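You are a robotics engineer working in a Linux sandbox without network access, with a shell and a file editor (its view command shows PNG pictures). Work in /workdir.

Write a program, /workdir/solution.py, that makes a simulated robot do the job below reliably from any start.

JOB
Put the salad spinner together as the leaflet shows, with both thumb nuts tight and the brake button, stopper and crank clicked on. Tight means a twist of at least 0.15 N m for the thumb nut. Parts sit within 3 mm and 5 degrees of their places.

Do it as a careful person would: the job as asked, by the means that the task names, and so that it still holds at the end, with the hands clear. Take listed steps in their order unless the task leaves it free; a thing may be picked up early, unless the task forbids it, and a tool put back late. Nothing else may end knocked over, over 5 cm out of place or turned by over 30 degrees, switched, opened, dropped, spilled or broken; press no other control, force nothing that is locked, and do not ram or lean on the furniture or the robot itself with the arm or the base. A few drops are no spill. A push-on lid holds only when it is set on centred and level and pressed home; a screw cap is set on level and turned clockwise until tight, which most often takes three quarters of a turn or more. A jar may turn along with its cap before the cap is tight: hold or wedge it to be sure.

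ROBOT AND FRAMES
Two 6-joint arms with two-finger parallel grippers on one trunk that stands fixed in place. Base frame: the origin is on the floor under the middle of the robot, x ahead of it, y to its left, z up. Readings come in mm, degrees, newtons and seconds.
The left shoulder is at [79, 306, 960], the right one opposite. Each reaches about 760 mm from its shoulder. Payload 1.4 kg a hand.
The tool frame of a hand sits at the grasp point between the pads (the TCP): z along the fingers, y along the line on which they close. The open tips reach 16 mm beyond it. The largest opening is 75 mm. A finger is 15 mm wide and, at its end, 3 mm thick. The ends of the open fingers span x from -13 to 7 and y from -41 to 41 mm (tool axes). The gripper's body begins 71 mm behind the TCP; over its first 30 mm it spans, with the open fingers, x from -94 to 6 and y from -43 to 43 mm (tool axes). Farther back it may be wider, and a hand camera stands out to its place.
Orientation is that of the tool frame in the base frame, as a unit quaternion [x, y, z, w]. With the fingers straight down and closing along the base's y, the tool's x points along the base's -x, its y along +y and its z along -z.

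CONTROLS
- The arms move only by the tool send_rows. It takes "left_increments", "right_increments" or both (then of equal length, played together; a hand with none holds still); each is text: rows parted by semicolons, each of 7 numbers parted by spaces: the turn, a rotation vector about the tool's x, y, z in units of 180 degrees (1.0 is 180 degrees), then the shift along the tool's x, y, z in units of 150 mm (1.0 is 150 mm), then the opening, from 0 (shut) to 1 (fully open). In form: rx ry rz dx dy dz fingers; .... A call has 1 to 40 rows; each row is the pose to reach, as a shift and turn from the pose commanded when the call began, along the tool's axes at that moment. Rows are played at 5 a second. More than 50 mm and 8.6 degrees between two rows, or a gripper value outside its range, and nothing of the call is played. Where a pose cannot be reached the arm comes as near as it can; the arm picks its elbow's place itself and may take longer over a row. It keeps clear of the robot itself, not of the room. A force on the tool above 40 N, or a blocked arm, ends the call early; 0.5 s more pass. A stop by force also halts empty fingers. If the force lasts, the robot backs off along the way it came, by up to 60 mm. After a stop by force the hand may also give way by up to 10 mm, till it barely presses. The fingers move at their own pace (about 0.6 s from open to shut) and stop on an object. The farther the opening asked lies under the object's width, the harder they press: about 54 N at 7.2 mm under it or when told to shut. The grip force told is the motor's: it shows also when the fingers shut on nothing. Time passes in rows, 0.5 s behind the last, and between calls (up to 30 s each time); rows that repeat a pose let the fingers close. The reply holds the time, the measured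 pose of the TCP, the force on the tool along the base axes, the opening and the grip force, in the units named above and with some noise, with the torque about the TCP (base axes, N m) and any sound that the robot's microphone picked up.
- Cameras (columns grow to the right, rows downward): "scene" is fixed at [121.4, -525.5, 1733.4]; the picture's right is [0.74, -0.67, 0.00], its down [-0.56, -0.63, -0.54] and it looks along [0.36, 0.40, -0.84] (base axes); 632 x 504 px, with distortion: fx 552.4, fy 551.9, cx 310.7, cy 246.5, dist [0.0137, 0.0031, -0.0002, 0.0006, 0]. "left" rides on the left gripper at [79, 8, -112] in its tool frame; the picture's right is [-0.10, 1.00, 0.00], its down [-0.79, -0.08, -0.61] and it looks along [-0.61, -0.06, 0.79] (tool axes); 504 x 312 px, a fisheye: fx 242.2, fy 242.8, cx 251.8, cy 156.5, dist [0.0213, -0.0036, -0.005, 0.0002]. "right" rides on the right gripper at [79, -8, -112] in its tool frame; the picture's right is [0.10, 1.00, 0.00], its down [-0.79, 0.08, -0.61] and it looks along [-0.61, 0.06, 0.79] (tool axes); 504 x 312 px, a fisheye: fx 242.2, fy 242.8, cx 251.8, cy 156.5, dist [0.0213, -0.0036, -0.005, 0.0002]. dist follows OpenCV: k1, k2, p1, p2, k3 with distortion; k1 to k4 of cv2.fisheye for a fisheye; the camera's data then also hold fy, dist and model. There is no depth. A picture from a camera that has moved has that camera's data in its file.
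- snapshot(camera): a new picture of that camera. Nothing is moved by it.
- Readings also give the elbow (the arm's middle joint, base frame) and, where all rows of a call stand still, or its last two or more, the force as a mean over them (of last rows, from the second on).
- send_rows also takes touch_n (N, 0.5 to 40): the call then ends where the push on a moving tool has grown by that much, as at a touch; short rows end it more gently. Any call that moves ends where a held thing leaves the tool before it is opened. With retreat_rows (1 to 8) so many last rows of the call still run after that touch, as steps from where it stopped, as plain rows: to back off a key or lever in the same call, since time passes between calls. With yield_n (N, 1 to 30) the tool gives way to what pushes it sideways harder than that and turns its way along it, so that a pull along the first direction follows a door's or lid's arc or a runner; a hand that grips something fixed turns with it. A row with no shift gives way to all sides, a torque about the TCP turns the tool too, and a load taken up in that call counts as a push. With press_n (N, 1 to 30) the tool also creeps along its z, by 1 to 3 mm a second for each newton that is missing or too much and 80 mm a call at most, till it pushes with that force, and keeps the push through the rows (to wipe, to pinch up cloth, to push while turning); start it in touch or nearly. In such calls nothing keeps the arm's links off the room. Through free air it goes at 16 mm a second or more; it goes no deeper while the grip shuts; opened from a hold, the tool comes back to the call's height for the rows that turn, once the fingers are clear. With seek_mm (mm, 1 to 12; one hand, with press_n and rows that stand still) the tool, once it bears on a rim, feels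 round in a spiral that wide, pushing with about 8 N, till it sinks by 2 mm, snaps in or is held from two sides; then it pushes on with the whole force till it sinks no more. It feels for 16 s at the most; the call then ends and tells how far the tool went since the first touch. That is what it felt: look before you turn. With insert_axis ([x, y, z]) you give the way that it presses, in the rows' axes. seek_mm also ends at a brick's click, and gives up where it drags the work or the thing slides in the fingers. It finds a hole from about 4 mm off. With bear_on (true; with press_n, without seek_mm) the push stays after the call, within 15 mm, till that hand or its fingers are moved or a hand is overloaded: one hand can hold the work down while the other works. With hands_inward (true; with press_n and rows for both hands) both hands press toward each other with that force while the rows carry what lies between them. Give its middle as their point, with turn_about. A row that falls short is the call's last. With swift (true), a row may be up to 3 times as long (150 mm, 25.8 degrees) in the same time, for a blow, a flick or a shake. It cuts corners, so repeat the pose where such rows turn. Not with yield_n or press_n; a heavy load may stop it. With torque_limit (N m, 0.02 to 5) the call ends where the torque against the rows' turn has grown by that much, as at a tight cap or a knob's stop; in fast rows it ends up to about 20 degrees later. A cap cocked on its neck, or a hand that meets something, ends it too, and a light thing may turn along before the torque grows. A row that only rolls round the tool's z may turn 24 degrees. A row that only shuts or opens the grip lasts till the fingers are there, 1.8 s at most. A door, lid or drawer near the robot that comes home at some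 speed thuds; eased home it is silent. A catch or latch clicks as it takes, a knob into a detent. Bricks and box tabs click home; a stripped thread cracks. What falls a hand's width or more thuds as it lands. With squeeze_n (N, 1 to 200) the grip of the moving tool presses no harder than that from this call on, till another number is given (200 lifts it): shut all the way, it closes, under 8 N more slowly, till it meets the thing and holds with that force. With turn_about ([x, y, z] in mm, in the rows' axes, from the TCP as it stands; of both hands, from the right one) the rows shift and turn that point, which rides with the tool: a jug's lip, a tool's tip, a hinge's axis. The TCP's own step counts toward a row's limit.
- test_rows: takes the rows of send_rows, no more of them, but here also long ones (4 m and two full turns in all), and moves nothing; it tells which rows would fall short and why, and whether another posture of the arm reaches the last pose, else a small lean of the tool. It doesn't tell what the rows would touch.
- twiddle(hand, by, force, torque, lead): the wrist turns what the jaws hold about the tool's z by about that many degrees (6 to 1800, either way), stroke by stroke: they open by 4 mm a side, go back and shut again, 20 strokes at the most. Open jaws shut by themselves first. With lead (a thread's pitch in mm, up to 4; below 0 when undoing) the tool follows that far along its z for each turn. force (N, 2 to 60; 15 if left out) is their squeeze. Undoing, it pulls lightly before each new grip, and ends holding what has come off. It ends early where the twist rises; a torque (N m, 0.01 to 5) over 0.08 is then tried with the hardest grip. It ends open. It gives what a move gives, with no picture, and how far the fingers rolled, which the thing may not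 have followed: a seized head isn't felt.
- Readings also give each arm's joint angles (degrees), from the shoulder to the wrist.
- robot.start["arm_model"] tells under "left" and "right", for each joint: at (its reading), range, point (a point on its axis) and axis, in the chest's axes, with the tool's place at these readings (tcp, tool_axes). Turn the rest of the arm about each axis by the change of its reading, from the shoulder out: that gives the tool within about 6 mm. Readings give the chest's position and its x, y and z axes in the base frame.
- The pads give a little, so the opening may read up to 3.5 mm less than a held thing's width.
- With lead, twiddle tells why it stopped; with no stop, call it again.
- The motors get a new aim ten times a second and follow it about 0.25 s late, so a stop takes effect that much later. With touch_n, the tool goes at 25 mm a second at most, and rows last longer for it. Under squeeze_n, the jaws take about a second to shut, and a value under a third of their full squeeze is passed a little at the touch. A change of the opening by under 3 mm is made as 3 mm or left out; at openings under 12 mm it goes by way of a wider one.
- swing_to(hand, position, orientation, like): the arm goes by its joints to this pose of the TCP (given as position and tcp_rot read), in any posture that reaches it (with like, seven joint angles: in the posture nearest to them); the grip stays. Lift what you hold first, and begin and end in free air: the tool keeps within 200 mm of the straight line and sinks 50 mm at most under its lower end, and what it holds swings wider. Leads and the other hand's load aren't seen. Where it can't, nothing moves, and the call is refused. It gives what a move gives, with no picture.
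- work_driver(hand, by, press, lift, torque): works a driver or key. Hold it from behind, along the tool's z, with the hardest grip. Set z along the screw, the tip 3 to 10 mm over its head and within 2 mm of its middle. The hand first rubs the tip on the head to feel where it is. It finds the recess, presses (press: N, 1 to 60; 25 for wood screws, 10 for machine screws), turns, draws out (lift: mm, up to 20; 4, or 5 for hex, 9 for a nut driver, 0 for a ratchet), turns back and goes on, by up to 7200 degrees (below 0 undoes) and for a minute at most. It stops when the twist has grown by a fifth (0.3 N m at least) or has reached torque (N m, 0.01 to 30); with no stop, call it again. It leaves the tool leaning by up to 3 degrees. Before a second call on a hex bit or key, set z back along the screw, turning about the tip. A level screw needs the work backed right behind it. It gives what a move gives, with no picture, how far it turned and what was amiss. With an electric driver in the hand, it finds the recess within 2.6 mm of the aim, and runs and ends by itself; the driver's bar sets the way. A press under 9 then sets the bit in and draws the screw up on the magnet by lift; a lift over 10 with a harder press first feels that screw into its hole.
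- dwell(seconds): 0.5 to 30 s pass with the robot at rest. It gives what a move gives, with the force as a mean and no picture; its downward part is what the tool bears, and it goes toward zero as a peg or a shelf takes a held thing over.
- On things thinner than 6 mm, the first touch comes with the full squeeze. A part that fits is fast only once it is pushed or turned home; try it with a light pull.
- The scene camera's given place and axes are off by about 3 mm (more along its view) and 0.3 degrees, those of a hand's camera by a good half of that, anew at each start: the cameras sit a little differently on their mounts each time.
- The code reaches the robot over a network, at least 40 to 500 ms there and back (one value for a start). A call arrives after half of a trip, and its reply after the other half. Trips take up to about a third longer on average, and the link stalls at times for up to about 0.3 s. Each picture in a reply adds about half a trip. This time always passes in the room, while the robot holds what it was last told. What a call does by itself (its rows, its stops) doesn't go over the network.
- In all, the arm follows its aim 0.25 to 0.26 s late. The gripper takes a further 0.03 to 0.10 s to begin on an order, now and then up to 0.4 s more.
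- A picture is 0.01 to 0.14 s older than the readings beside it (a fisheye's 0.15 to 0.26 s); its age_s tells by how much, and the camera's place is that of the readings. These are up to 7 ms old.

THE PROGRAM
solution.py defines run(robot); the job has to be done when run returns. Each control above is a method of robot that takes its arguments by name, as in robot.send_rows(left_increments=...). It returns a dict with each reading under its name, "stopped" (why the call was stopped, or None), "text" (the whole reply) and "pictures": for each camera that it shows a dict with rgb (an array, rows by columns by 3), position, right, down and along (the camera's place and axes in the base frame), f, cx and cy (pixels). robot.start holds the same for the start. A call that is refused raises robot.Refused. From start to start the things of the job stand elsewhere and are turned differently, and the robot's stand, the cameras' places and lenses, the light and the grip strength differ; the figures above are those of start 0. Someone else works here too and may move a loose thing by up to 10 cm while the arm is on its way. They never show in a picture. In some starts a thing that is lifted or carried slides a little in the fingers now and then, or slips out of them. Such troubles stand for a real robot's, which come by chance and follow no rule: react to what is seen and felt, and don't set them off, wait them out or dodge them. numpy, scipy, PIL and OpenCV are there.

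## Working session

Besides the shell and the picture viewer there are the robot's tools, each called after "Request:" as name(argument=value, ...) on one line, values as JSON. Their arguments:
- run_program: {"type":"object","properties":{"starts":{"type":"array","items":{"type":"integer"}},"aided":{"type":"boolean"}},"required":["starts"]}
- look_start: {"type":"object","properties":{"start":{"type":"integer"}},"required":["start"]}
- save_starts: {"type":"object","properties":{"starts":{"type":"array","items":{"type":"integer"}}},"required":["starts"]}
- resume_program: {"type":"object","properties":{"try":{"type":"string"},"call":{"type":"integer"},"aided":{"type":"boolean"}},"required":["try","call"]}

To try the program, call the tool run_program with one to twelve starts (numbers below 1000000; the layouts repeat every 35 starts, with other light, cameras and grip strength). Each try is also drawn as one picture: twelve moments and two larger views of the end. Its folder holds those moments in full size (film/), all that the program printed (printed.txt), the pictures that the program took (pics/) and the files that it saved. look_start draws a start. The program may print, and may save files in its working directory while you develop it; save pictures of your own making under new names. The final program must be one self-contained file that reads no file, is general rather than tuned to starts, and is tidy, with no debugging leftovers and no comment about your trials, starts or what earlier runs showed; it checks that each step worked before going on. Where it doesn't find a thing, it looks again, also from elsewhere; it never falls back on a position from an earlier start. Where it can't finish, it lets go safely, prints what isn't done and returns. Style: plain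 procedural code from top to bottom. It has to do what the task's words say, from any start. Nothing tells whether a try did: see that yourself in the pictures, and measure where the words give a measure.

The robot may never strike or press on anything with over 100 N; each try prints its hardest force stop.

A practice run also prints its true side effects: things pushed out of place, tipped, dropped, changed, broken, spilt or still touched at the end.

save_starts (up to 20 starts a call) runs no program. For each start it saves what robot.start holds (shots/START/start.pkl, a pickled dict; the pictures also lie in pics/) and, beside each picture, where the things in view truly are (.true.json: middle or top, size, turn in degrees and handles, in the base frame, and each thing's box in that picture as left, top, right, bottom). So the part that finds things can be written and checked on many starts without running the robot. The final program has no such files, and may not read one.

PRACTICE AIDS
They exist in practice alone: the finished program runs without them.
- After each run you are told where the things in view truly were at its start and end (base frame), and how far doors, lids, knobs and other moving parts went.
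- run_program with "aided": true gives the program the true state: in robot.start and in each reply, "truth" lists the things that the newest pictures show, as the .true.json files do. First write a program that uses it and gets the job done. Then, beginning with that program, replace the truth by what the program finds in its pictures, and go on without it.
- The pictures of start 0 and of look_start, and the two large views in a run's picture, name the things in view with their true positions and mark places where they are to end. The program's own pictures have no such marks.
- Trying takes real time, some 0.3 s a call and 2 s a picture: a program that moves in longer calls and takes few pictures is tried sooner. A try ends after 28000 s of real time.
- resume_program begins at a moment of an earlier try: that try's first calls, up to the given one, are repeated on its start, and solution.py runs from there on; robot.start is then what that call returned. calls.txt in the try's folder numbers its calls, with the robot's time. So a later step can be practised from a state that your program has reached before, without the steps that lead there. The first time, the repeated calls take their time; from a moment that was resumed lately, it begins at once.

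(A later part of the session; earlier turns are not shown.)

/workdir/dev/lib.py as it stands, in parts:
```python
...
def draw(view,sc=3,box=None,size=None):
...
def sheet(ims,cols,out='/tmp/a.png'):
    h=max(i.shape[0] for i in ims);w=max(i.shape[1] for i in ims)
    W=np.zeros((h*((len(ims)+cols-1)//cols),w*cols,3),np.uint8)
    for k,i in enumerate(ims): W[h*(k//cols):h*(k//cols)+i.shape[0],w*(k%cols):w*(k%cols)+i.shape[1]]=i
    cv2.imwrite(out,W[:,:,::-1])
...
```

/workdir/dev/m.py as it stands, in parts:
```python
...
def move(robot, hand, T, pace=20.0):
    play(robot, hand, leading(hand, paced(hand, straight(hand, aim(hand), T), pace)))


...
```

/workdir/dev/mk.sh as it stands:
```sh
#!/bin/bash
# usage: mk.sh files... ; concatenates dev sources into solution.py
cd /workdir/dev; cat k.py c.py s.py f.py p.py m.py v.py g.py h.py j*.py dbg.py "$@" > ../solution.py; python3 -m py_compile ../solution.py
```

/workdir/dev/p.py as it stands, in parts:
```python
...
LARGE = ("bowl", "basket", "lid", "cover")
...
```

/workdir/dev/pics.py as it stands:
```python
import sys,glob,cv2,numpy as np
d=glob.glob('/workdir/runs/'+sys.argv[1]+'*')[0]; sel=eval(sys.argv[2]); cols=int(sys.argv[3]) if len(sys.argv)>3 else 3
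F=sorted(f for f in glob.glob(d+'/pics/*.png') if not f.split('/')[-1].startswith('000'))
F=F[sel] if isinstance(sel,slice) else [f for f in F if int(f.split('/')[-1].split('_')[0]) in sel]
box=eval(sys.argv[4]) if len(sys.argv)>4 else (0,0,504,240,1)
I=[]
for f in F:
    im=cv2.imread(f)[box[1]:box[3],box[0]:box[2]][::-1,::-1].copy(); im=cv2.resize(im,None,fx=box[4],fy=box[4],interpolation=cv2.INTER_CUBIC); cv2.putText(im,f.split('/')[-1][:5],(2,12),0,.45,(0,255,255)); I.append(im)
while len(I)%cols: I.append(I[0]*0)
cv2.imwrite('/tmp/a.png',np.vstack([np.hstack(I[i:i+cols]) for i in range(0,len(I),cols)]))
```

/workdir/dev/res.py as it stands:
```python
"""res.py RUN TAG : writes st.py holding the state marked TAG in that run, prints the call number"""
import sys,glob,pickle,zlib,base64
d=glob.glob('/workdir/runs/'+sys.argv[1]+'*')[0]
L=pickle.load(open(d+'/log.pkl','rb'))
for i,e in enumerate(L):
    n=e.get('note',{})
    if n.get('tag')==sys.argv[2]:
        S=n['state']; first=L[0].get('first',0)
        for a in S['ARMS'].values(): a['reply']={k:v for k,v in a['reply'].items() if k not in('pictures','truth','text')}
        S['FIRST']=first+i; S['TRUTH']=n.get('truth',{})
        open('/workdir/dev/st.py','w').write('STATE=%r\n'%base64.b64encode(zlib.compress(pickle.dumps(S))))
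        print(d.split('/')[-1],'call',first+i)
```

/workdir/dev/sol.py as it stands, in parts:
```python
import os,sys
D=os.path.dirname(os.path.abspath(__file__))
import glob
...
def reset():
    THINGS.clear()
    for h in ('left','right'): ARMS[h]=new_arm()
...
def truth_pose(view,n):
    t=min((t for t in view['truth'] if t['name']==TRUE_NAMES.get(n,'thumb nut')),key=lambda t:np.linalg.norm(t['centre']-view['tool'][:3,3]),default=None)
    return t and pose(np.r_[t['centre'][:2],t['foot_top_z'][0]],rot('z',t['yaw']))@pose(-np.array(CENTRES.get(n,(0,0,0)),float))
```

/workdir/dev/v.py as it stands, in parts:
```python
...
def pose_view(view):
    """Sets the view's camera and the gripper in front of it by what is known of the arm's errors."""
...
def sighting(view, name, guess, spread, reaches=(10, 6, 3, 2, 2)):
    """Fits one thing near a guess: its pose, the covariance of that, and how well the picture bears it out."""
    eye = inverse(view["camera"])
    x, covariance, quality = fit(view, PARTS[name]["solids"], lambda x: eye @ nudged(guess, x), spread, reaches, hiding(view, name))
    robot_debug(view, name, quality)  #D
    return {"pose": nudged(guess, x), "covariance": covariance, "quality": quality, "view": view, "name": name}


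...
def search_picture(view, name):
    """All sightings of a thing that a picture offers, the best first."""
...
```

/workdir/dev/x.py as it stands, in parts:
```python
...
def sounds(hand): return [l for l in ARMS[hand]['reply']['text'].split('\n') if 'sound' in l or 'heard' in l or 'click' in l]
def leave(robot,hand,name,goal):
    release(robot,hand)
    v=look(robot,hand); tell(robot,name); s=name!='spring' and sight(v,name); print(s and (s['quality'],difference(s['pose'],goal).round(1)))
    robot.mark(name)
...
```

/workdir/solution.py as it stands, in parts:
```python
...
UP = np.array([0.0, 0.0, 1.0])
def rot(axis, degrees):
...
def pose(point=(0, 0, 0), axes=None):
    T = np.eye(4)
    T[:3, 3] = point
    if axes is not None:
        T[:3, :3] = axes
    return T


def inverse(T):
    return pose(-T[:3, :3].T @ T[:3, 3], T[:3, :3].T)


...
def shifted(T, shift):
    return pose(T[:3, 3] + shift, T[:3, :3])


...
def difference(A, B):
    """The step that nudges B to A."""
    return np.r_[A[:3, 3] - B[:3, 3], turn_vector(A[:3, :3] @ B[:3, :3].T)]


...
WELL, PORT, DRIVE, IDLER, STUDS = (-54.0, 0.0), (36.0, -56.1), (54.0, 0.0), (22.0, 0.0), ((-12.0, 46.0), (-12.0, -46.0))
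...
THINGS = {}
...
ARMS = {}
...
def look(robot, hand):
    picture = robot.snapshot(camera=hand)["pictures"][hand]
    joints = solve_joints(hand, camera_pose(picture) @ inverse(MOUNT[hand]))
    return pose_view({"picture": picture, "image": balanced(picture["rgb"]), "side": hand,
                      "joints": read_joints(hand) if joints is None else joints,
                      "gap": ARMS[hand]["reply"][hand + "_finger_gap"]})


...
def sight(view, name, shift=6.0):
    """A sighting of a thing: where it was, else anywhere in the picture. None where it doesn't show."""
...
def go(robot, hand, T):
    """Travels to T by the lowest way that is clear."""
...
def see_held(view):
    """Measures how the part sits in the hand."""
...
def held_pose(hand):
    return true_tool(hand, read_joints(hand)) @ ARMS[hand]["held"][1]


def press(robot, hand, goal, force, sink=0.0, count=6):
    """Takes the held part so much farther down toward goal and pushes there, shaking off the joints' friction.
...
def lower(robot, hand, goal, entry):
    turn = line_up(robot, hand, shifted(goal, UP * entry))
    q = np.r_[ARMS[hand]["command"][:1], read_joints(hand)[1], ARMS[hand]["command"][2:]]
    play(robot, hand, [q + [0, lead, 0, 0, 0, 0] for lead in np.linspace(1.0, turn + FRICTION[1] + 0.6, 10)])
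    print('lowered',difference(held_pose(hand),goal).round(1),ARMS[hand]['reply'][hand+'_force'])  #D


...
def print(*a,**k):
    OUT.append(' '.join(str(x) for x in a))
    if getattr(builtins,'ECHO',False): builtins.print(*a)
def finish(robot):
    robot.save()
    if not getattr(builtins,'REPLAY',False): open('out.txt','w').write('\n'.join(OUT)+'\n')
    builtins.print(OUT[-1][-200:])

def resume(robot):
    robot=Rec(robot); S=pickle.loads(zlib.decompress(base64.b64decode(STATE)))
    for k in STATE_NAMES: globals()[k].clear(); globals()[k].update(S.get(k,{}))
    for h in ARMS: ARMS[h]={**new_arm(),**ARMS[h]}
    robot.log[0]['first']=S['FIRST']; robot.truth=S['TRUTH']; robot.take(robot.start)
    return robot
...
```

```bash
cd /workdir/dev; cat > r2.py <<'EOF'
def run(robot):
    robot = resume(robot)
    try:
        hand='right'; arm=ARMS[hand]
        rel=lambda: robot.truth['white drive gear']['yaw']-robot.truth['spinner lid']['yaw']
        y=(rel()+30-100+30)%60-30+100
        seat=pose(DRIVE+(21.5,),rot('z',y))
        T=shifted(THINGS['lid']@seat@inverse(arm['held'][1]),UP*25)
        go(robot,hand,T)
        v=look(robot,hand); see_held(v); s=sight(v,'lid')
        if s: THINGS['lid']=s['pose']
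        goal=THINGS['lid']@seat
        lower(robot,hand,goal,10.5)
        for f,s in ((0,4),(3,4),(8,0),(12,0),(15,0),(18,0),(21,0),(24,0)):
            h=held_pose(hand)[2,3]-goal[2,3]
            h=press(robot,hand,goal,f,min(s,max(h,0))); snd=sounds(hand); look(robot,hand); t=robot.truth
            print('  f',f,difference(held_pose(hand),goal).round(1),arm['reply'][hand+'_force'],'crank',t['crank wheel']['yaw'],t['crank wheel']['foot_top_z'],t['crank wheel']['tilt'],'gear',t['white drive gear']['yaw'],t['spinner lid']['centre'],snd)
            if snd: break
        press(robot,hand,goal,0,0,4); leave(robot,hand,'crank',goal)
    except Exception:
        print(traceback.format_exc()[-700:])
    finish(robot)
EOF
./mk.sh st.py x.py r2.py; grep -e '==' -e true ../runs/019_start33/out.txt; sed -n '/^def run/,$p' ../runs/019_start33/solution.py
```

```text
== survey call 44 t 76.4
  true basket [459.0, 267.0, 837.0] yaw -91.0 tilt 1 [789.0, 885.0]
== basket held call 55 t 99.9
  true basket [459.0, -67.0, 806.0] yaw -121.0 tilt 1 [758.0, 855.0]
  true basket [460.0, -68.0, 798.0] yaw -121.0 tilt 0 [750.0, 845.0]
== basket call 75 t 153.5
  true lid [444.0, -284.0, 802.0] yaw -85.0 tilt 1 [786.0, 817.0]
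== lid held call 89 t 189.1
  true lid [453.0, -69.0, 844.0] yaw -95.0 tilt 1 [828.0, 861.0]
  true lid [453.0, -68.0, 838.0] yaw -95.0 tilt 0 [824.0, 852.0]
== lid call 109 t 240.9
  true idler gear [334.0, 234.0, 806.0] yaw -91.0 tilt 0 [801.0, 811.0]
== idler gear held call 123 t 277.6
  true idler gear [458.0, -90.0, 846.0] yaw -173.0 tilt 5 [840.0, 852.0]
  true idler gear [458.0, -89.0, 839.0] yaw -173.0 tilt 0 [834.0, 844.0]
== idler gear call 143 t 331.7
  true drive gear [332.0, 149.0, 816.0] yaw -92.0 tilt 0 [800.0, 832.0]
== drive gear held call 154 t 358.8
  true drive gear [454.0, -119.0, 860.0] yaw -112.0 tilt 1 [843.0, 876.0]
  true drive gear [454.0, -121.0, 850.0] yaw -113.0 tilt 0 [834.0, 866.0]
== drive gear call 168 t 386.9
  true basket [459.0, -68.0, 798.0] yaw -121.0 tilt 0 [750.0, 845.0]
  true pinion [335.0, 304.0, 807.0] yaw -91.0 tilt 0 [802.0, 812.0]
== pinion held call 177 t 405.3
  true pinion [458.0, -67.0, 845.0] yaw 178.0 tilt 0 [840.0, 850.0]
  true pinion [459.0, -68.0, 839.0] yaw 179.0 tilt 0 [834.0, 844.0]
== pinion call 195 t 449.7
  true basket [459.0, -68.0, 798.0] yaw -122.0 tilt 0 [750.0, 845.0]
  true idler gear [457.0, -89.0, 839.0] yaw -173.0 tilt 0 [834.0, 844.0]
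  true drive gear [454.0, -121.0, 850.0] yaw -113.0 tilt 0 [834.0, 866.0]
  true cover [456.0, 125.0, 798.0] yaw -91.0 tilt 0 [788.0, 807.0]
== cover held call 204 t 466.6
  true cover [456.0, -94.0, 859.0] yaw -95.0 tilt 1 [849.0, 869.0]
  true cover [456.0, -94.0, 843.0] yaw -95.0 tilt 0 [834.0, 852.0]
== cover call 224 t 518.1
== left done call 225 t 523.2
def run(robot):
    robot = Rec(robot)
    try:
        begin(robot)
        hand='left'; locate(robot,hand,'bowl',0,5,240)
        put(robot,hand,'basket',pose((0,0,10)),14,base='bowl'); travel(robot,hand,rest_pose(hand))
        hand='right'; locate(robot,hand,'bowl',0,5,240)
        put(robot,hand,'lid',pose((0,0,95)),14,turns=[0],base='bowl'); travel(robot,hand,rest_pose(hand))
        hand='left'; locate(robot,hand,'lid',0,10,220)
        put(robot,hand,'idler gear',pose(IDLER+(0.5,)),10)
        put(robot,hand,'drive gear',pose(DRIVE+(0.5,)),10)
        THINGS['pinion']=THINGS['pinion']@pose(axes=rot('z',bearing(THINGS['cover'][:3,0])))
        tell(robot,'basket')
        put(robot,hand,'pinion',pose((0,0,0.5)),10,turns=robot.truth['spinner basket']['yaw']-bearing(THINGS['lid'][:3,0])+np.arange(0,360,60),n=3); tell(robot,'basket','idler gear','drive gear')
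        put(robot,hand,'cover',pose((0,0,0)),20,turns=[0],n=4); travel(robot,hand,rest_pose(hand))
        robot.mark('left done')
    except Exception:
        print(traceback.format_exc()[-700:])
    finish(robot)
```

Request:
resume_program(try="030_start33", call=341, aided=true)

```text
start 33: the program ran to its end; ended at 820 s after 22 calls; force stops 0; side effects: none; picture: runs/032_start33/film.png
truly, at the start (base frame, mm): spinner bowl middle [386.0, -59.0, 790.0], turned -95.0 degrees; spinner basket middle [460.0, 267.0, 792.0], turned -91.0 degrees; spinner lid middle [449.0, -284.0, 758.0], turned -85.0 degrees; yellow pinion middle [335.0, 304.0, 755.0], turned -91.0 degrees; blue idler gear middle [334.0, 234.0, 755.0], turned -91.0 degrees; white drive gear middle [332.0, 149.0, 766.0], turned -91.0 degrees; gear cover middle [458.0, 125.0, 753.0], turned -91.0 degrees; brake spring middle [257.0, -209.0, 753.0], turned -109.0 degrees; thumb nut middle [445.0, -431.0, 758.0], turned -85.0 degrees; thumb nut middle [387.0, -435.0, 758.0], turned -85.0 degrees; crank wheel middle [518.0, -424.0, 761.0], turned -85.0 degrees; brake button middle [325.0, -345.0, 754.0], turned -85.0 degrees; rinse stopper middle [330.0, -402.0, 754.0], turned -85.0 degrees; second spinner tray middle [425.0, -332.0, 747.0], turned -85.0 degrees; first spinner tray middle [413.0, 208.0, 748.0], turned -91.0 degrees
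truly, at the end (base frame, mm): spinner bowl middle [453.0, -68.0, 790.0], turned -95.0 degrees; spinner basket middle [459.0, -68.0, 798.0], turned -122.0 degrees; spinner lid middle [453.0, -68.0, 838.0], turned -95.0 degrees; white drive gear middle [454.0, -122.0, 850.0], turned -114.0 degrees; gear cover middle [456.0, -95.0, 843.0], turned -95.0 degrees; thumb nut middle [445.0, -431.0, 758.0], turned -85.0 degrees; thumb nut middle [387.0, -435.0, 758.0], turned -85.0 degrees; crank wheel middle [454.0, -122.0, 873.0], turned -24.0 degrees; brake button middle [463.0, -14.0, 854.0], turned -30.0 degrees; rinse stopper middle [400.0, -99.0, 845.0], turned -45.0 degrees; second spinner tray middle [425.0, -332.0, 747.0], turned -85.0 degrees; salad spinner leaflet middle [742.0, -30.0, 873.0], turned -83.0 degrees; first spinner tray middle [414.0, 208.0, 748.0], turned -91.0 degrees; green napkin middle [571.0, 508.0, 757.0], its own corners [[652.0, 569.0, 741.0], [596.0, 468.0, 741.0], [578.0, 362.0, 741.0], [459.0, 589.0, 741.0]], 40% lying open
== crank call 363 t 820.2
```

```bash
cd /workdir/dev; grep -v -e arrive -e '  off' ../runs/032_start33/out.txt | cut -c1-250
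```

```text
held crank q0.67 [-0.4 -1.7  0.   0.7  0.3  1.3]
lowered [-0.7 -0.2  7.5 -0.2  0.3  0.1] [-1.0, -0.1, 1.5]
  f 0 [-1.1  0.7  1.7  0.   0.4  0.1] [2.0, 0.5, -0.3] crank -24.0 [856.0, 893.0] 1 gear -114.0 [453.0, -68.0, 838.0] []
  f 3 [-0.8  0.5  0.6  0.   0.3  0.2] [-0.1, -0.2, 4.5] crank -24.0 [856.0, 893.0] 1 gear -114.0 [453.0, -68.0, 838.0] []
  f 8 [-1.2  0.3 -0.3  0.   0.3  0.1] [-0.5, -0.6, 6.3] crank -24.0 [856.0, 893.0] 1 gear -114.0 [453.0, -68.0, 838.0] []
  f 12 [-1.4  0.2 -1.5  0.   0.3  0.1] [-0.8, 0.0, 9.9] crank -25.0 [856.0, 892.0] 1 gear -114.0 [453.0, -68.0, 838.0] []
  f 15 [-1.5  0.2 -2.9  0.1  0.4  0. ] [1.8, 0.3, 16.4] crank -25.0 [855.0, 891.0] 1 gear -114.0 [453.0, -68.0, 838.0] ['heard: snap']
  true crank [454.0, -122.0, 873.0] yaw -24.0 tilt 0 [856.0, 891.0]
(0.788982259570495, array([-0.5,  1. ,  0.1,  0.2,  0. , -1.4]))
== crank call 363 t 820.2
```

```bash
cd /workdir/dev; python3 res.py 019_start33 "pinion held"; cat > r2.py <<'EOF'
def run(robot):
    robot = resume(robot)
    try:
        hand='left'; arm=ARMS[hand]
        rel=lambda: robot.truth['spinner basket']['yaw']-robot.truth['spinner lid']['yaw']
        first=True
        for dyaw,off in ((30,(0,0)),(15,(0,0)),(-20,(0,0)),(8,(0,0)),(0,(1.5,0)),(0,(-1.5,0)),(0,(0,1.5)),(0,(0,-1.5))):
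            y=(rel()+dyaw+86+30)%60-30-86
            seat=pose((0,0,0),rot('z',y))
            T=shifted(THINGS['lid']@seat@inverse(arm['held'][1]),UP*25)
            go(robot,hand,T) if first else move(robot,hand,T)
            v=look(robot,hand)
            if first: see_held(v); THINGS['lid']=sight(v,'lid')['pose']
            first=False
            goal=shifted(THINGS['lid']@seat,off+(0,))
            print('--',dyaw,off); lower(robot,hand,goal,10.5)
            for f,s in ((0,4),(2,4),(3,0),(5,0)):
                h=held_pose(hand)[2,3]-goal[2,3]
                h=press(robot,hand,goal,f,min(s,max(h,0))); look(robot,hand); t=robot.truth
                print('  f',f,difference(held_pose(hand),goal).round(1),arm['reply'][hand+'_force'],'pin',t['yellow pinion']['yaw'],t['yellow pinion']['foot_top_z'],t['yellow pinion']['tilt'],'basket',t['spinner basket']['yaw'],t['spinner lid']['centre'])
                if h<2: break
            press(robot,hand,goal,0,-8,4); press(robot,hand,goal,0,-8,4)
    except Exception:
        print(traceback.format_exc()[-700:])
    finish(robot)
EOF
./mk.sh st.py x.py r2.py
```

```text
019_start33 call 177
```

Request:
resume_program(try="019_start33", call=177, aided=true)

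```text
start 33: the program ran to its end; ended at 405 s after 0 calls; force stops 0; side effects: spinner pinion is still touched; picture: runs/033_start33/film.png
truly, at the start (base frame, mm): spinner bowl middle [386.0, -59.0, 790.0], turned -95.0 degrees; spinner basket middle [460.0, 267.0, 792.0], turned -91.0 degrees; spinner lid middle [449.0, -284.0, 758.0], turned -85.0 degrees; yellow pinion middle [335.0, 304.0, 755.0], turned -91.0 degrees; blue idler gear middle [334.0, 234.0, 755.0], turned -91.0 degrees; white drive gear middle [332.0, 149.0, 766.0], turned -91.0 degrees; gear cover middle [458.0, 125.0, 753.0], turned -91.0 degrees; brake spring middle [257.0, -209.0, 753.0], turned -109.0 degrees; thumb nut middle [445.0, -431.0, 758.0], turned -85.0 degrees; thumb nut middle [387.0, -435.0, 758.0], turned -85.0 degrees; crank wheel middle [518.0, -424.0, 761.0], turned -85.0 degrees; brake button middle [325.0, -345.0, 754.0], turned -85.0 degrees; rinse stopper middle [330.0, -402.0, 754.0], turned -85.0 degrees; second spinner tray middle [425.0, -332.0, 747.0], turned -85.0 degrees; first spinner tray middle [413.0, 208.0, 748.0], turned -91.0 degrees
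truly, at the end (base frame, mm): spinner bowl middle [454.0, -68.0, 790.0], turned -95.0 degrees; spinner basket middle [459.0, -68.0, 798.0], turned -121.0 degrees; spinner lid middle [453.0, -67.0, 838.0], turned -95.0 degrees; yellow pinion middle [335.0, 304.0, 807.0], turned -91.0 degrees; blue idler gear middle [457.0, -89.0, 839.0], turned -173.0 degrees; white drive gear middle [454.0, -121.0, 850.0], turned -113.0 degrees; gear cover middle [458.0, 125.0, 753.0], turned -91.0 degrees; brake spring middle [257.0, -209.0, 753.0], turned -109.0 degrees; thumb nut middle [445.0, -431.0, 758.0], turned -85.0 degrees; thumb nut middle [387.0, -435.0, 758.0], turned -85.0 degrees; crank wheel middle [518.0, -424.0, 761.0], turned -85.0 degrees; brake button middle [325.0, -345.0, 754.0], turned -85.0 degrees; rinse stopper middle [330.0, -402.0, 754.0], turned -85.0 degrees; first spinner tray middle [414.0, 208.0, 748.0], turned -91.0 degrees; second spinner tray middle [425.0, -332.0, 747.0], turned -85.0 degrees; green napkin middle [571.0, 508.0, 757.0], its own corners [[652.0, 569.0, 741.0], [596.0, 468.0, 741.0], [578.0, 362.0, 741.0], [459.0, 589.0, 741.0]], 40% lying open
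                    ~~~~~~~~^^^^^^^^^^^^^^^
  File "solution.py", line 537, in straight
    raise Trouble("the %s arm can't reach its aim" % hand)
<run_path>.Trouble: the left arm can't reach its aim
```

```bash
cd /workdir/dev; grep -v -e arrive -e '  off' ../runs/033_start33/out.txt | cut -c1-250; python3 pics.py 033 "slice(0,15)" 5 "(212,110,292,190,3)"
```

```text
 line 886, in go
    travel(robot, hand, T, height)
    ~~~~~~^^^^^^^^^^^^^^^^^^^^^^^^
  File "solution.py", line 583, in travel
    play(robot, hand, leading(hand, paced(hand, way_over(hand, T, height))))
                                                ~~~~~~~~^^^^^^^^^^^^^^^^^
  File "solution.py", line 563, in way_over
    return rise + list(np.linspace(rise[-1], straight(hand, over, over)[0], 9)[1:]) + straight(hand, over, T)
                                                                                      ~~~~~~~~^^^^^^^^^^^^^^^
  File "solution.py", line 537, in straight
    raise Trouble("the %s arm can't reach its aim" % hand)
<run_path>.Trouble: the left arm can't reach its aim
```

View /tmp/a.png

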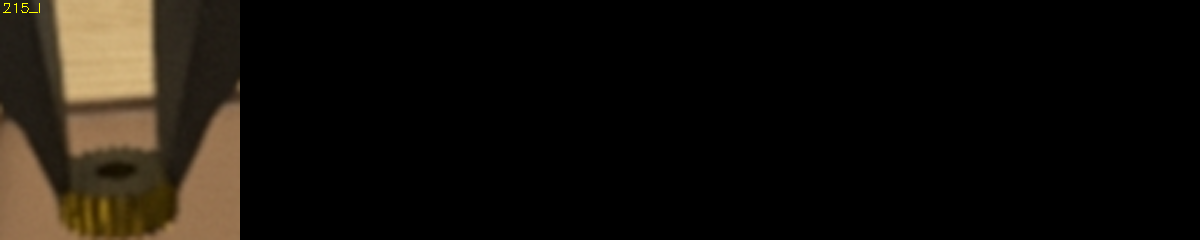

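```bash
cd /workdir/dev; sed -i 's/y=(rel()+dyaw+86+30)%60-30-86/y=(rel()+dyaw+58+30)%60-30-58/' r2.py; ./mk.sh st.py x.py r2.py; grep -n "y=(rel" r2.py
```

```text
8:            y=(rel()+dyaw+58+30)%60-30-58
```

Request:
resume_program(try="019_start33", call=177, aided=true)

```text
start 33: the program ran to its end; ended at 726 s after 122 calls; force stops 0; side effects: spinner pinion is still touched; picture: runs/034_start33/film.png
truly, at the start (base frame, mm): spinner bowl middle [386.0, -59.0, 790.0], turned -95.0 degrees; spinner basket middle [460.0, 267.0, 792.0], turned -91.0 degrees; spinner lid middle [449.0, -284.0, 758.0], turned -85.0 degrees; yellow pinion middle [335.0, 304.0, 755.0], turned -91.0 degrees; blue idler gear middle [334.0, 234.0, 755.0], turned -91.0 degrees; white drive gear middle [332.0, 149.0, 766.0], turned -91.0 degrees; gear cover middle [458.0, 125.0, 753.0], turned -91.0 degrees; brake spring middle [257.0, -209.0, 753.0], turned -109.0 degrees; thumb nut middle [445.0, -431.0, 758.0], turned -85.0 degrees; thumb nut middle [387.0, -435.0, 758.0], turned -85.0 degrees; crank wheel middle [518.0, -424.0, 761.0], turned -85.0 degrees; brake button middle [325.0, -345.0, 754.0], turned -85.0 degrees; rinse stopper middle [330.0, -402.0, 754.0], turned -85.0 degrees; second spinner tray middle [425.0, -332.0, 747.0], turned -85.0 degrees; first spinner tray middle [413.0, 208.0, 748.0], turned -91.0 degrees
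truly, at the end (base frame, mm): spinner bowl middle [454.0, -68.0, 790.0], turned -95.0 degrees; spinner basket middle [460.0, -68.0, 798.0], turned -118.0 degrees; spinner lid middle [453.0, -68.0, 838.0], turned -95.0 degrees; yellow pinion middle [460.0, -69.0, 861.0], turned -178.0 degrees; blue idler gear middle [458.0, -90.0, 839.0], turned -173.0 degrees; white drive gear middle [455.0, -122.0, 850.0], turned -113.0 degrees; gear cover middle [458.0, 125.0, 753.0], turned -91.0 degrees; brake spring middle [257.0, -209.0, 753.0], turned -109.0 degrees; thumb nut middle [445.0, -431.0, 758.0], turned -85.0 degrees; thumb nut middle [387.0, -435.0, 758.0], turned -85.0 degrees; crank wheel middle [518.0, -424.0, 761.0], turned -85.0 degrees; brake button middle [325.0, -345.0, 754.0], turned -85.0 degrees; rinse stopper middle [330.0, -402.0, 754.0], turned -85.0 degrees; salad spinner leaflet middle [742.0, -30.0, 873.0], turned -83.0 degrees; second spinner tray middle [425.0, -332.0, 747.0], turned -85.0 degrees; first spinner tray middle [414.0, 208.0, 748.0], turned -91.0 degrees
  f 0 [-0.4  0.4  0.9  0.1  0.2  0.2] [1.6, -0.6, -0.3] pin -178.0 [835.0, 845.0] 0 basket -118.0 [453.0, -68.0, 838.0]
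```

```bash
cd /workdir/dev; ls ../runs | tail -2; grep -v -e arrive -e '  off' ../runs/034_start33/out.txt | cut -c1-250; python3 pics.py 034 "slice(0,15)" 5 "(212,110,292,190,3)"
```

```text
033_start33
034_start33
held pinion q0.87 [ 0.1  0.  -0.  -0.5 -0.2  0. ]
-- 30 (0, 0)
lowered [-0.8 -0.7  7.9  0.1  0.1 -0.2] [-1.2, 1.7, 1.6]
  f 0 [ 2.3 -2.4  8.7 -0.6 -0.6  0.1] [1.1, -1.3, 1.2] pin -151.0 [842.0, 853.0] 1 basket -121.0 [455.0, -69.0, 838.0]
  f 2 [ 1.8 -2.2  8.2 -0.6 -0.5  0.1] [2.1, -1.2, 3.2] pin -151.0 [842.0, 853.0] 1 basket -121.0 [455.0, -69.0, 838.0]
  f 3 [ 0.5 -0.2  7.9 -0.2 -0.2  0. ] [1.6, -1.5, 2.7] pin -151.0 [842.0, 853.0] 1 basket -121.0 [454.0, -68.0, 838.0]
  f 5 [-0.1 -0.4  7.5 -0.2 -0.2 -0. ] [1.9, -1.3, 5.7] pin -151.0 [842.0, 853.0] 1 basket -121.0 [454.0, -68.0, 838.0]
-- 15 (0, 0)
lowered [-1.  -0.6  7.4  0.1  0.1 -0.1] [-0.8, 1.5, 1.5]
  f 0 [ 2.  -2.8  8.2 -0.8 -0.4  0. ] [0.2, -0.4, 2.0] pin -166.0 [842.0, 853.0] 1 basket -121.0 [455.0, -69.0, 838.0]
  f 2 [ 0.9 -2.2  7.5 -0.6 -0.3 -0.1] [0.2, 0.6, 3.2] pin -166.0 [842.0, 853.0] 1 basket -120.0 [454.0, -69.0, 838.0]
  f 3 [-0.1 -1.4  7.3 -0.5 -0.1 -0.1] [1.0, -0.9, 2.7] pin -166.0 [842.0, 852.0] 1 basket -120.0 [454.0, -68.0, 838.0]
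  f 5 [-1.   0.1  7.1 -0.1  0.1 -0.1] [1.0, -0.6, 3.8] pin -166.0 [842.0, 852.0] 1 basket -120.0 [453.0, -68.0, 838.0]
-- -20 (0, 0)
lowered [-0.6  0.   8.2  0.1  0.1  0.1] [-2.5, 1.8, 1.4]
  f 0 [ 1.5 -2.   8.8 -0.3 -0.3 -0. ] [0.9, -0.8, -0.8] pin -140.0 [842.0, 853.0] 1 basket -120.0 [455.0, -69.0, 838.0]
  f 2 [ 0.8 -3.1  8.5 -0.5 -0.4 -0.1] [-0.4, 0.4, 2.3] pin -140.0 [842.0, 853.0] 1 basket -120.0 [455.0, -69.0, 838.0]
  f 3 [-0.3 -0.1  8.3  0.   0.1 -0. ] [-0.7, -0.3, 2.9] pin -140.0 [842.0, 853.0] 0 basket -120.0 [453.0, -68.0, 838.0]
  f 5 [-0.6  0.1  7.7  0.2  0.3 -0. ] [0.8, -1.2, 3.9] pin -140.0 [842.0, 852.0] 0 basket -120.0 [453.0, -68.0, 838.0]
-- 8 (0, 0)
lowered [-1.2 -0.1  8.1  0.3  0.2 -0.2] [-0.3, 0.2, 1.0]
  f 0 [ 0.7 -0.7  2.4  0.   0.1 -0.2] [1.8, -0.2, -0.9] pin -172.0 [837.0, 847.0] 0 basket -118.0 [453.0, -67.0, 838.0]
  f 2 [-0.8 -0.3 -0.6  0.2  0.2 -0.1] [1.5, -1.1, 1.6] pin -172.0 [834.0, 844.0] 0 basket -118.0 [453.0, -67.0, 838.0]
-- 0 (1.5, 0)
lowered [-1.3  0.6  5.5  0.6  0.5 -0. ] [-1.6, 1.0, 0.4]
  f 0 [-0.1 -0.9 -0.   0.1  0.4  0.1] [1.3, -0.8, 0.5] pin -178.0 [834.0, 844.0] 0 basket -118.0 [453.0, -67.0, 838.0]
-- 0 (-1.5, 0)
lowered [-0.1  0.2  8.4  0.1  0.2 -0.1] [-0.1, 0.5, 0.5]
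  f 0 [ 0.9 -0.4  0.9 -0.2 -0.   0. ] [1.1, -1.1, 0.0] pin -178.0 [835.0, 845.0] 0 basket -118.0 [453.0, -67.0, 838.0]
-- 0 (0, 1.5)
lowered [-1.1 -0.4  9.9  0.1  0.  -0.2] [-0.8, -0.3, 1.7]
  f 0 [ 0.4 -1.   3.9 -0.4 -0.3 -0.1] [-0.3, -0.5, 0.4] pin -178.0 [838.0, 849.0] 1 basket -118.0 [453.0, -67.0, 838.0]
  f 2 [-0.5 -1.4 -0.5 -0.2 -0.1 -0.3] [0.9, -1.1, 0.3] pin -178.0 [834.0, 845.0] 1 basket -118.0 [453.0, -67.0, 838.0]
-- 0 (0, -1.5)
lowered [-0.7  0.5  7.3  0.3  0.4 -0. ] [-0.2, 2.0, 1.2]
  f 0 [-0.4  0.4  0.9  0.1  0.2  0.2] [1.6, -0.6, -0.3] pin -178.0 [835.0, 845.0] 0 basket -118.0 [453.0, -68.0, 838.0]
```

View /tmp/a.png

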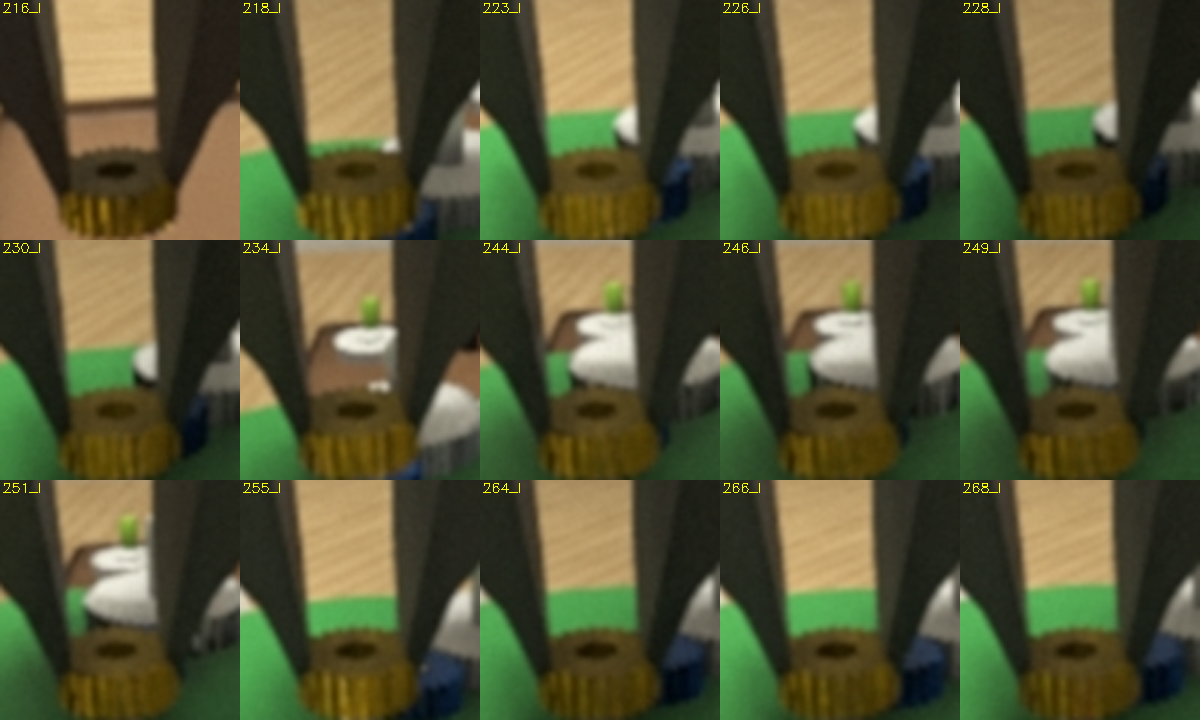

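```bash
cd /workdir/dev
cat > t19.py <<'EOF'
import pickle,glob,sys,numpy as np
for d in sorted(sum((glob.glob('/workdir/runs/'+p+'*') for p in sys.argv[1:]),[])):
    try: L=pickle.load(open(d+'/log.pkl','rb'))
    except Exception: continue
    last={}
    for i,e in enumerate(L):
        r=e['reply']
        for t in (r.get('truth') or []):
            n=t['name']
            if n=='thumb nut' or 'centre' not in t: continue
            if n in last and np.linalg.norm(np.array(t['centre'][:2])-last[n][1][:2])>12 and abs(t['centre'][2]-last[n][1][2])<3:
                print(d.split('/')[-1],n,'calls',last[n][0],i,last[n][1],last[n][2],'->',t['centre'],t.get('yaw'))
            last[n]=(i,np.array(t['centre']),t.get('yaw'))
EOF
python3 t19.py 00 01 020; df -h /workdir | tail -1; du -sh /workdir/runs
```

```text
/dev/vda        252G  2.9G   79G   4% /
721M	/workdir/runsTraceback (most recent call last):
  File "/workdir/dev/t19.py", line 7, in <module>
    r=e['reply']
      ~^^^^^^^^^
KeyError: 'reply'
```

```bash
cd /workdir/dev; sed -i "s/r=e\['reply'\]/r=e.get('reply') or {}/" t19.py; python3 t19.py 00 01 020
```

```text
010_start0 spinner basket calls 35 36 [624. 194. 792.] -92.0 -> [587.0, 188.0, 792.0] -93.0
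019_start33 spinner bowl calls 12 13 [386. -59. 790.] -95.0 -> [454.0, -68.0, 790.0] -95.0
019_start9 gear cover calls 212 213 [437.  84. 753.] -92.0 -> [447.0, 77.0, 753.0] -96.0
```

```bash
cd /workdir/dev; cat t16.py; cat ev.py; python3 - <<'EOF'
import json,glob,collections
C=collections.Counter()
for s in range(40):
    T={}
    for f in glob.glob('/workdir/shots/%d/pics/*.true.json'%s):
        for t in json.load(open(f))['things']: T[t['name']+(str(round(t['centre'][0])) if t['name']=='thumb nut' else '')]=t
    C.update(n for n in T if not n.startswith('thumb'))
    o=[(n,t['centre'],t.get('size'),t.get('yaw')) for n,t in T.items() if n in('salad spinner leaflet','green napkin')]
    if o: print(s,o)
print(C)
EOF
```

```text
from sol import *
ALL={}; I=[]
for st in (0,31,6,18,26,10):
    reset(); robot=Rec(Replay('011_start%d'%st)); start_arms(robot); S=[]
    V=survey(robot,'right',S)+survey(robot,'left',S); versus(robot); print('   ',' '.join('%s%.0f'%(s['name'][:2],s['misfit']) for s in S))
    V=[pose_view({k:v[k] for k in('picture','image','side','joints','gap')}) for v in V]
    ALL[st]=copy.deepcopy((ARMS,THINGS,V,robot.truth))
    Y,X=np.meshgrid(np.arange(300,-620,-2.5),np.arange(760,160,-2.5)); P=np.stack([X,Y,X*0+742],-1); L=[]
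    for v in V:
        ok=map_at(v,pixel_lines(v)[1].astype('f'),P)>.9
        ok&=np.linalg.norm(P-v['camera'][:3,3],axis=2)<520
        L.append(np.where(ok[...,None],np.stack([map_at(v,v['image'][...,k],P) for k in range(3)],-1),np.nan))
    L=np.array(L); lg=np.log(L+8); im=np.nan_to_num(np.nanmedian(L,0)); u=np.nan_to_num(np.nanmedian(lg[...,0]+lg[...,2]-2*lg[...,1],0))
    I+=[np.clip(im,0,255).astype(np.uint8),np.repeat(np.clip(128+u*300,0,255).astype(np.uint8)[...,None],3,2)]
sheet(I,4); pickle.dump(ALL,open('survey.pkl','wb'))
"""quality and error of fits started near the truth, over logged views"""
from sol import *
names=sys.argv[1].split(','); far=float(sys.argv[2]); runs=sys.argv[3:]
SURV=pickle.load(open('survey.pkl','rb')); R={n:[] for n in names}; rng=np.random.default_rng(0)
def cases():
    for r in runs:
        if r=='S':
            for st,(A,T,V,tr) in SURV.items():
                reset(); [ARMS[h].update(A[h]) for h in A]
                for v in V: v=pose_view(dict(v)); v['truth']=list(tr.values()); yield st,v
        else:
            for d in sorted(glob.glob('/workdir/runs/'+r+'*')):
                for v in logged_views(load_run(d.split('/')[-1])): yield d[-11:],v
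for tag,v in cases():
    for n in names:
        T=truth_pose(v,n)
        if T is None: continue
        c=apply(inverse(v['camera']),apply(T,PARTS[n]['seed'])); px=project(v['picture'],c)
        if np.linalg.norm(c)>far or not(60<px[0]<444 and 20<px[1]<200) or (T[2,3]>756 and n not in LARGE): continue
        THINGS.clear()
        for o in TRUE_NAMES:
            if o in PARTS and 'tray' not in o and truth_pose(v,o) is not None and o!=n: THINGS[o]=truth_pose(v,o)
        s=sighting(v,n,shifted(T,np.r_[rng.normal(0,1.5,2),0]),leeway(v,n,6))
        if 'matches' in v and len(v['matches'][0][0]['pixel'])>25: R[n].append((s['quality'],difference(s['pose'],T),draw(v,size=200),tag)); del v['matches']
I=[]
for n,r in R.items():
    r.sort(key=lambda x:x[0]); q=np.array([x[0] for x in r]); e=np.array([x[1] for x in r])
    print(n,len(r),'q',np.percentile(q,[0,10,25,50,90]).round(2),'err',np.percentile(np.linalg.norm(e[:,:2],axis=1),[50,90,100]).round(1)); I+=[r[int(k*len(r)/20)][2] for k in (0,1,2,3,5,7,10)]
sheet(I,7)
8 [('green napkin', [671.0, 457.0, 757.0], None, None)]
18 [('salad spinner leaflet', [694.0, -50.0, 873.0], [420.0, 193.0, 265.0], -88.0)]
36 [('green napkin', [621.0, 608.0, 757.0], None, None)]
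Counter({'spinner bowl': 40, 'spinner basket': 40, 'spinner lid': 40, 'yellow pinion': 40, 'blue idler gear': 40, 'white drive gear': 40, 'gear cover': 40, 'crank wheel': 40, 'brake button': 40, 'rinse stopper': 40, 'first spinner tray': 40, 'brake spring': 39, 'second spinner tray': 37, 'green napkin': 2, 'salad spinner leaflet': 1})
```

```bash
cd /workdir/dev; python3 - <<'EOF'
exec(open('sol.py').read().replace("os.path.dirname(os.path.abspath(__file__))","'/workdir/dev'"))
S=pickle.load(open('survey.pkl','rb'))
for st,(A,T,V,tr) in S.items():
    print(st,len(V),[(n,t['centre'],t.get('yaw')) for n,t in tr.items() if 'leaf' in n or 'tray' in n])
EOF
sed -n '/def draw/,/def rectify/p' lib.py; time python3 t16.py | cut -c1-200
```

```text
0 20 [('first spinner tray', [576.0, 136.0, 748.0], -92.0), ('second spinner tray', [575.0, -430.0, 747.0], -97.0), ('salad spinner leaflet', [917.0, -127.0, 873.0], -108.0)]
31 20 [('first spinner tray', [538.0, 338.0, 748.0], -89.0), ('second spinner tray', [581.0, -261.0, 747.0], -76.0), ('salad spinner leaflet', [880.0, 109.0, 873.0], -91.0)]
6 20 [('first spinner tray', [500.0, 285.0, 748.0], -90.0), ('second spinner tray', [543.0, -286.0, 747.0], -84.0), ('salad spinner leaflet', [839.0, 48.0, 873.0], -81.0)]
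18 20 [('first spinner tray', [370.0, 145.0, 748.0], -91.0), ('second spinner tray', [443.0, -439.0, 747.0], -92.0), ('salad spinner leaflet', [694.0, -50.0, 873.0], -88.0)]
26 20 [('second spinner tray', [416.0, -424.0, 747.0], -84.0), ('first spinner tray', [367.0, 175.0, 748.0], -88.0), ('salad spinner leaflet', [712.0, -18.0, 873.0], -85.0)]
10 20 [('first spinner tray', [530.0, 343.0, 748.0], -90.0), ('second spinner tray', [574.0, -254.0, 747.0], -85.0), ('salad spinner leaflet', [858.0, 61.0, 873.0], -83.0)]
def draw(view,sc=3,box=None,size=None):
    im=np.clip(view['image'],0,255).astype(np.uint8)
    P=np.vstack([m[0]['pixel'] for m in view['matches']])
    if box is None:
        c=(P.min(0)+P.max(0))/2; r=(P.max(0)-P.min(0)).max()/2+8; box=(c[0]-r,c[1]-r,c[0]+r,c[1]+r)
    if size: sc=size/(box[2]-box[0])
    A=np.array([[sc,0,-sc*box[0]],[0,sc,-sc*box[1]]],float)
    im=cv2.warpAffine(im,A,(int(round(sc*(box[2]-box[0]))),int(round(sc*(box[3]-box[1])))),flags=cv2.INTER_CUBIC)
    for e,t,w in view['matches']:
        for p,q,ww,cr in zip(e['pixel'],t,w,e['crease']):
            a=((p-box[:2])*sc*16).astype(int);b=((q-box[:2])*sc*16).astype(int)
            if ww>.2: cv2.line(im,tuple(a),tuple(b),(0,255,255),1,cv2.LINE_AA,4)
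            cv2.circle(im,tuple(a),10,((255,255,0) if cr else (255,0,255)) if ww>.2 else (255,0,0),-1,cv2.LINE_AA,4)
    return im
def sheet(ims,cols,out='/tmp/a.png'):
    h=max(i.shape[0] for i in ims);w=max(i.shape[1] for i in ims)
    W=np.zeros((h*((len(ims)+cols-1)//cols),w*cols,3),np.uint8)
    for k,i in enumerate(ims): W[h*(k//cols):h*(k//cols)+i.shape[0],w*(k%cols):w*(k%cols)+i.shape[1]]=i
    cv2.imwrite(out,W[:,:,::-1])
def rectify(view,T,x0,x1,y0,y1,z,res):
vs truth: bowl [ 1.6 -0.6  0. ] y-0.2; lid [-0.8 -2.5 -0.6] y-0.2; basket [ 4.3 -0.7  0. ]; cover [ 1.2 -1.3  0. ] y-0.5
    bo3 li2 bo4 li4 bo4 li3 bo1 li1 bo2 bo3 li1 li4 li1 li2 bo6 ba3 bo5 co5 ba3 bo3 co3 bo5 co4 ba7 bo3 bo2 co3 ba2 bo9 co1 ba3 bo6 co2 ba2 bo7 co4 ba3
vs truth: lid [ 1.2  0.1 -0.6] y-0.3; bowl [2.8 0.4 0. ] y-0.1; cover [ 2.2 -0.   0. ] y-0.2; basket [4.4 0.2 0. ]
    li3 li2 bo5 bo3 li3 bo16 bo2 li2 li3 bo6 li2 li2 co3 co2 ba3 bo5 bo3 co2 bo8 co1 ba1 bo4 co1 co4 ba2 co1 ba2 bo2 co3 ba3
vs truth: bowl [  4.3 -10.7   0. ] y-9.3; lid [ 1.5 -1.3 -0.6] y-0.6; basket [ 7.4 49.3  0. ]; cover [ 1.2 -0.2  0. ] y-0.2
    bo5 li2 bo3 li3 bo1 bo2 bo5 li2 bo4 li3 li2 bo10 li1 bo6 ba3 bo3 co2 bo3 co2 bo3 ba11 bo5 bo3 co5 bo17 co2 ba2 co1 ba38 co2
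vs truth: bowl [1.  0.7 0. ] y-0.2; lid [ 1.3 -1.1 -0.6] y0.4; basket [-0.3  2.9  0. ]; cover [-0.3  0.9  0. ] y0.4
    bo11 li4 bo3 bo2 li2 bo3 li3 bo1 bo6 li1 li4 li3 bo2 li3 co7 ba4 bo2 co2 bo5 bo3 bo6 co3 bo3 co5 co5 bo4 co2 ba2 bo4 co3 ba2
vs truth: bowl [-0.5  1.3  0. ] y-1.1; lid [-1.3 -1.2 -0.6] y0.1; basket [1.4 3.8 0. ]; cover [0.7 1.6 0. ] y-0.1
    bo5 li2 bo7 bo3 li3 bo3 li2 bo3 bo6 li2 li1 li3 bo4 li3 bo6 co3 ba5 bo11 co1 bo3 bo224 bo5 co2 bo6 co2 co4 bo19 co2 ba6 bo4 co2 ba3
vs truth: lid [ 1.8 -1.3 -0.6] y-0.4; bowl [ 1.9 -1.2  0. ] y-0.2; cover [ 1.6 -0.6  0. ] y-0.5; basket [3.9 1.9 0. ]
    li3 bo1 li2 bo3 li3 bo1 li1 bo12 li4 li2 li3 li3 co4 bo1 co2 bo16 co5 bo2 co3 ba6 bo3 co2 co2 ba4 co1 ba3 bo3 co2 ba2/workdir/dev/t16.py:13: RuntimeWarning: All-NaN slice encountered
  L=np.array(L); lg=np.log(L+8); im=np.nan_to_num(np.nanmedian(L,0)); u=np.nan_to_num(np.nanmedian(lg[...,0]+lg[...,2]-2*lg[...,1],0))

real	0m43.046s
user	0m41.846s
sys	0m0.883s
```

View /tmp/a.png

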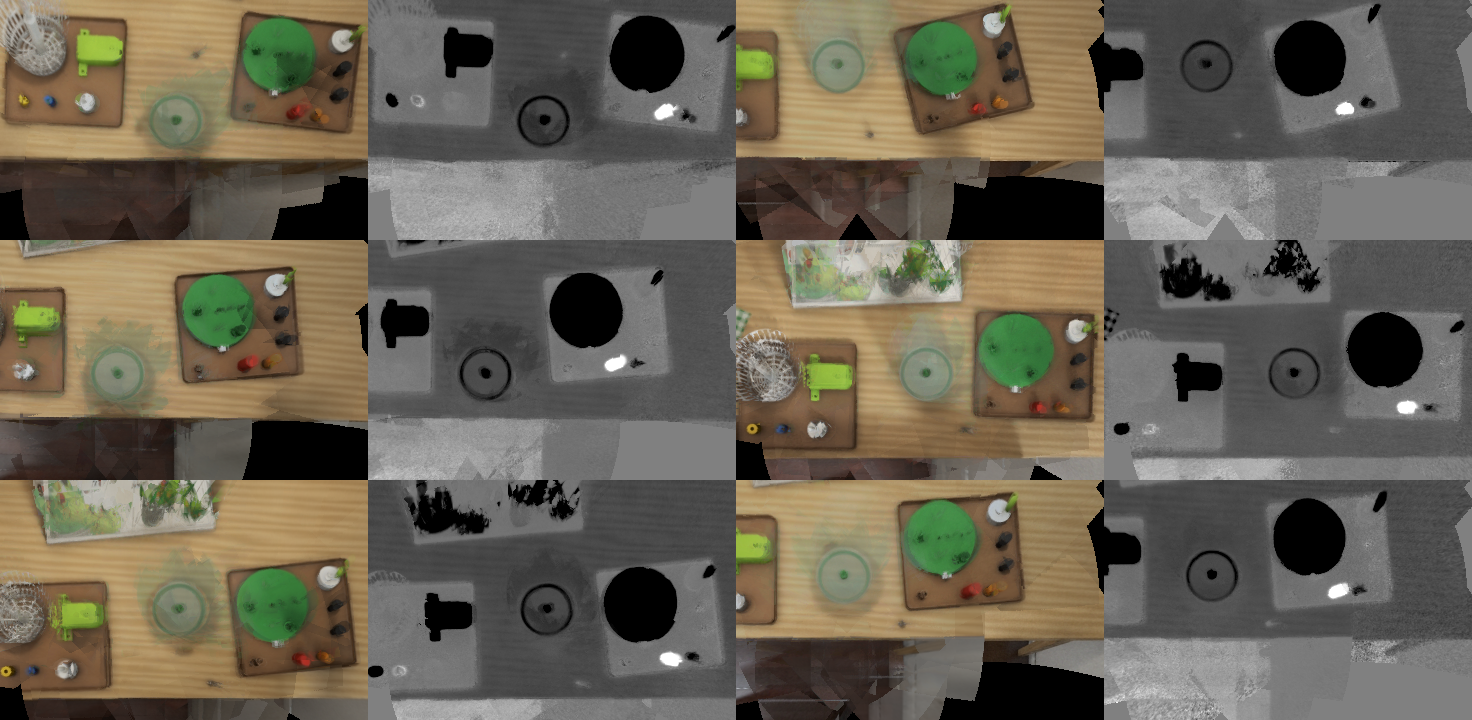

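```bash
cd /workdir/dev; cat > t20.py <<'EOF'
from sol import *
S=pickle.load(open('survey.pkl','rb')); I=[]
name=sys.argv[1]
for st,(A,T,V,tr) in S.items():
    reset(); [ARMS[h].update(A[h]) for h in A]; out=[]
    for k,v in enumerate(V):
        v=pose_view(dict(v)); v['truth']=list(tr.values())
        THINGS.clear(); THINGS.update({n:truth_pose(v,n) for n in LARGE if n!=name}); G=truth_pose(v,name)
        F=search_picture(v,name)
        for j,s in enumerate(F):
            e=difference(s['pose'],G); bad=np.linalg.norm(e[:2])>7 or (name!='basket' and abs(e[5])>3)
            if j==0 or not bad:
                out.append('%d:%s%.2f'%(k,'BAD' if bad else '',s['quality'])+(str(e.round()) if bad else ''))
                if bad: sighting(v,name,s['pose'],[.1]*6,(2,)); I.append(draw(v,size=300))
    print(st,' '.join(out))
if I: sheet(I[:12],4)
EOF
python3 t20.py bowl; cp /tmp/a.png /tmp/b.png; python3 t20.py basket
```

```text
0 0:0.83 1:0.83 3:0.82 4:0.88 5:0.75 11:0.83 12:0.78 13:0.83 14:0.76
31 2:0.82 3:BAD0.67[   3.    1.    1.    0.    0. -127.] 12:0.90 13:0.81 14:0.82
6 0:BAD0.70[  5.  -1.  -6.  -1.   0. -12.] 1:BAD0.81[ 8. -2. -1. -0.  0. -1.] 3:BAD0.83[ 7.  0.  1.  0.  0. -1.] 4:BAD0.85[ 9. -1. -0.  0.  0. -1.] 5:BAD0.85[ 9. -0.  1.  0.  0. -1.] 10:0.87 11:0.88 13:0.91 14:0.82 15:BAD0.86[ 1. -1.  2. -0.  1. 97.] 16:0.84 17:BAD0.75[  2.  -4.  -1.  -0.   0. 121.] 19:BAD0.94[  0.  -2.   0.   0.  -0. 126.]
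18 0:0.81 1:0.94 3:0.84 4:0.97 5:0.79 13:0.91 18:0.79
26 0:BAD0.70[-1.  1. -3. -0.  0. -7.] 3:0.81 4:0.91 5:0.79 12:BAD0.93[ 4. -1.  0. -0.  0. 54.] 12:0.85 13:BAD0.90[-0. -2.  2. -0.  0. 87.] 13:0.85 14:0.87 18:BAD0.73[  3.   1.  -1.   0.   0. -53.]
10 1:0.72 2:0.70 3:0.77 4:0.79 11:BAD0.73[   2.   -1.    1.   -0.   -0. -111.] 13:BAD0.80[   3.    0.    1.   -0.   -0. -100.] 14:0.75 15:BAD0.84[   1.   -2.    0.   -1.   -0. -113.] 15:0.84
0 2:BAD0.84[ 8.  0. -0. -0.  1. 92.] 4:0.80 5:0.63 10:0.87 11:0.90 12:0.89 14:0.79 17:0.90 18:0.79 19:0.80
31 4:0.68 10:0.91 11:0.86 14:0.63 18:0.68 19:0.85
6 5:BAD0.78[18.  1.  6. -0.  0. 90.] 10:0.87 11:0.65
18 1:0.89 2:0.79 3:0.78 10:0.89 11:0.91 18:0.85
26 1:BAD0.84[-2. 11.  4.  0. -0. 88.] 2:0.69 3:BAD0.69[ 3. 12.  2. -0. -0. 88.] 10:0.90 18:BAD0.71[ 3.  8. -5. -0. -1. 88.]
10 4:BAD0.70[ 9. 11. -3. -1.  1. 90.] 11:BAD0.72[ 8.  3. -3.  1.  1. 90.] 14:BAD0.65[ 9.  8. -3. -1.  0. 90.]
```

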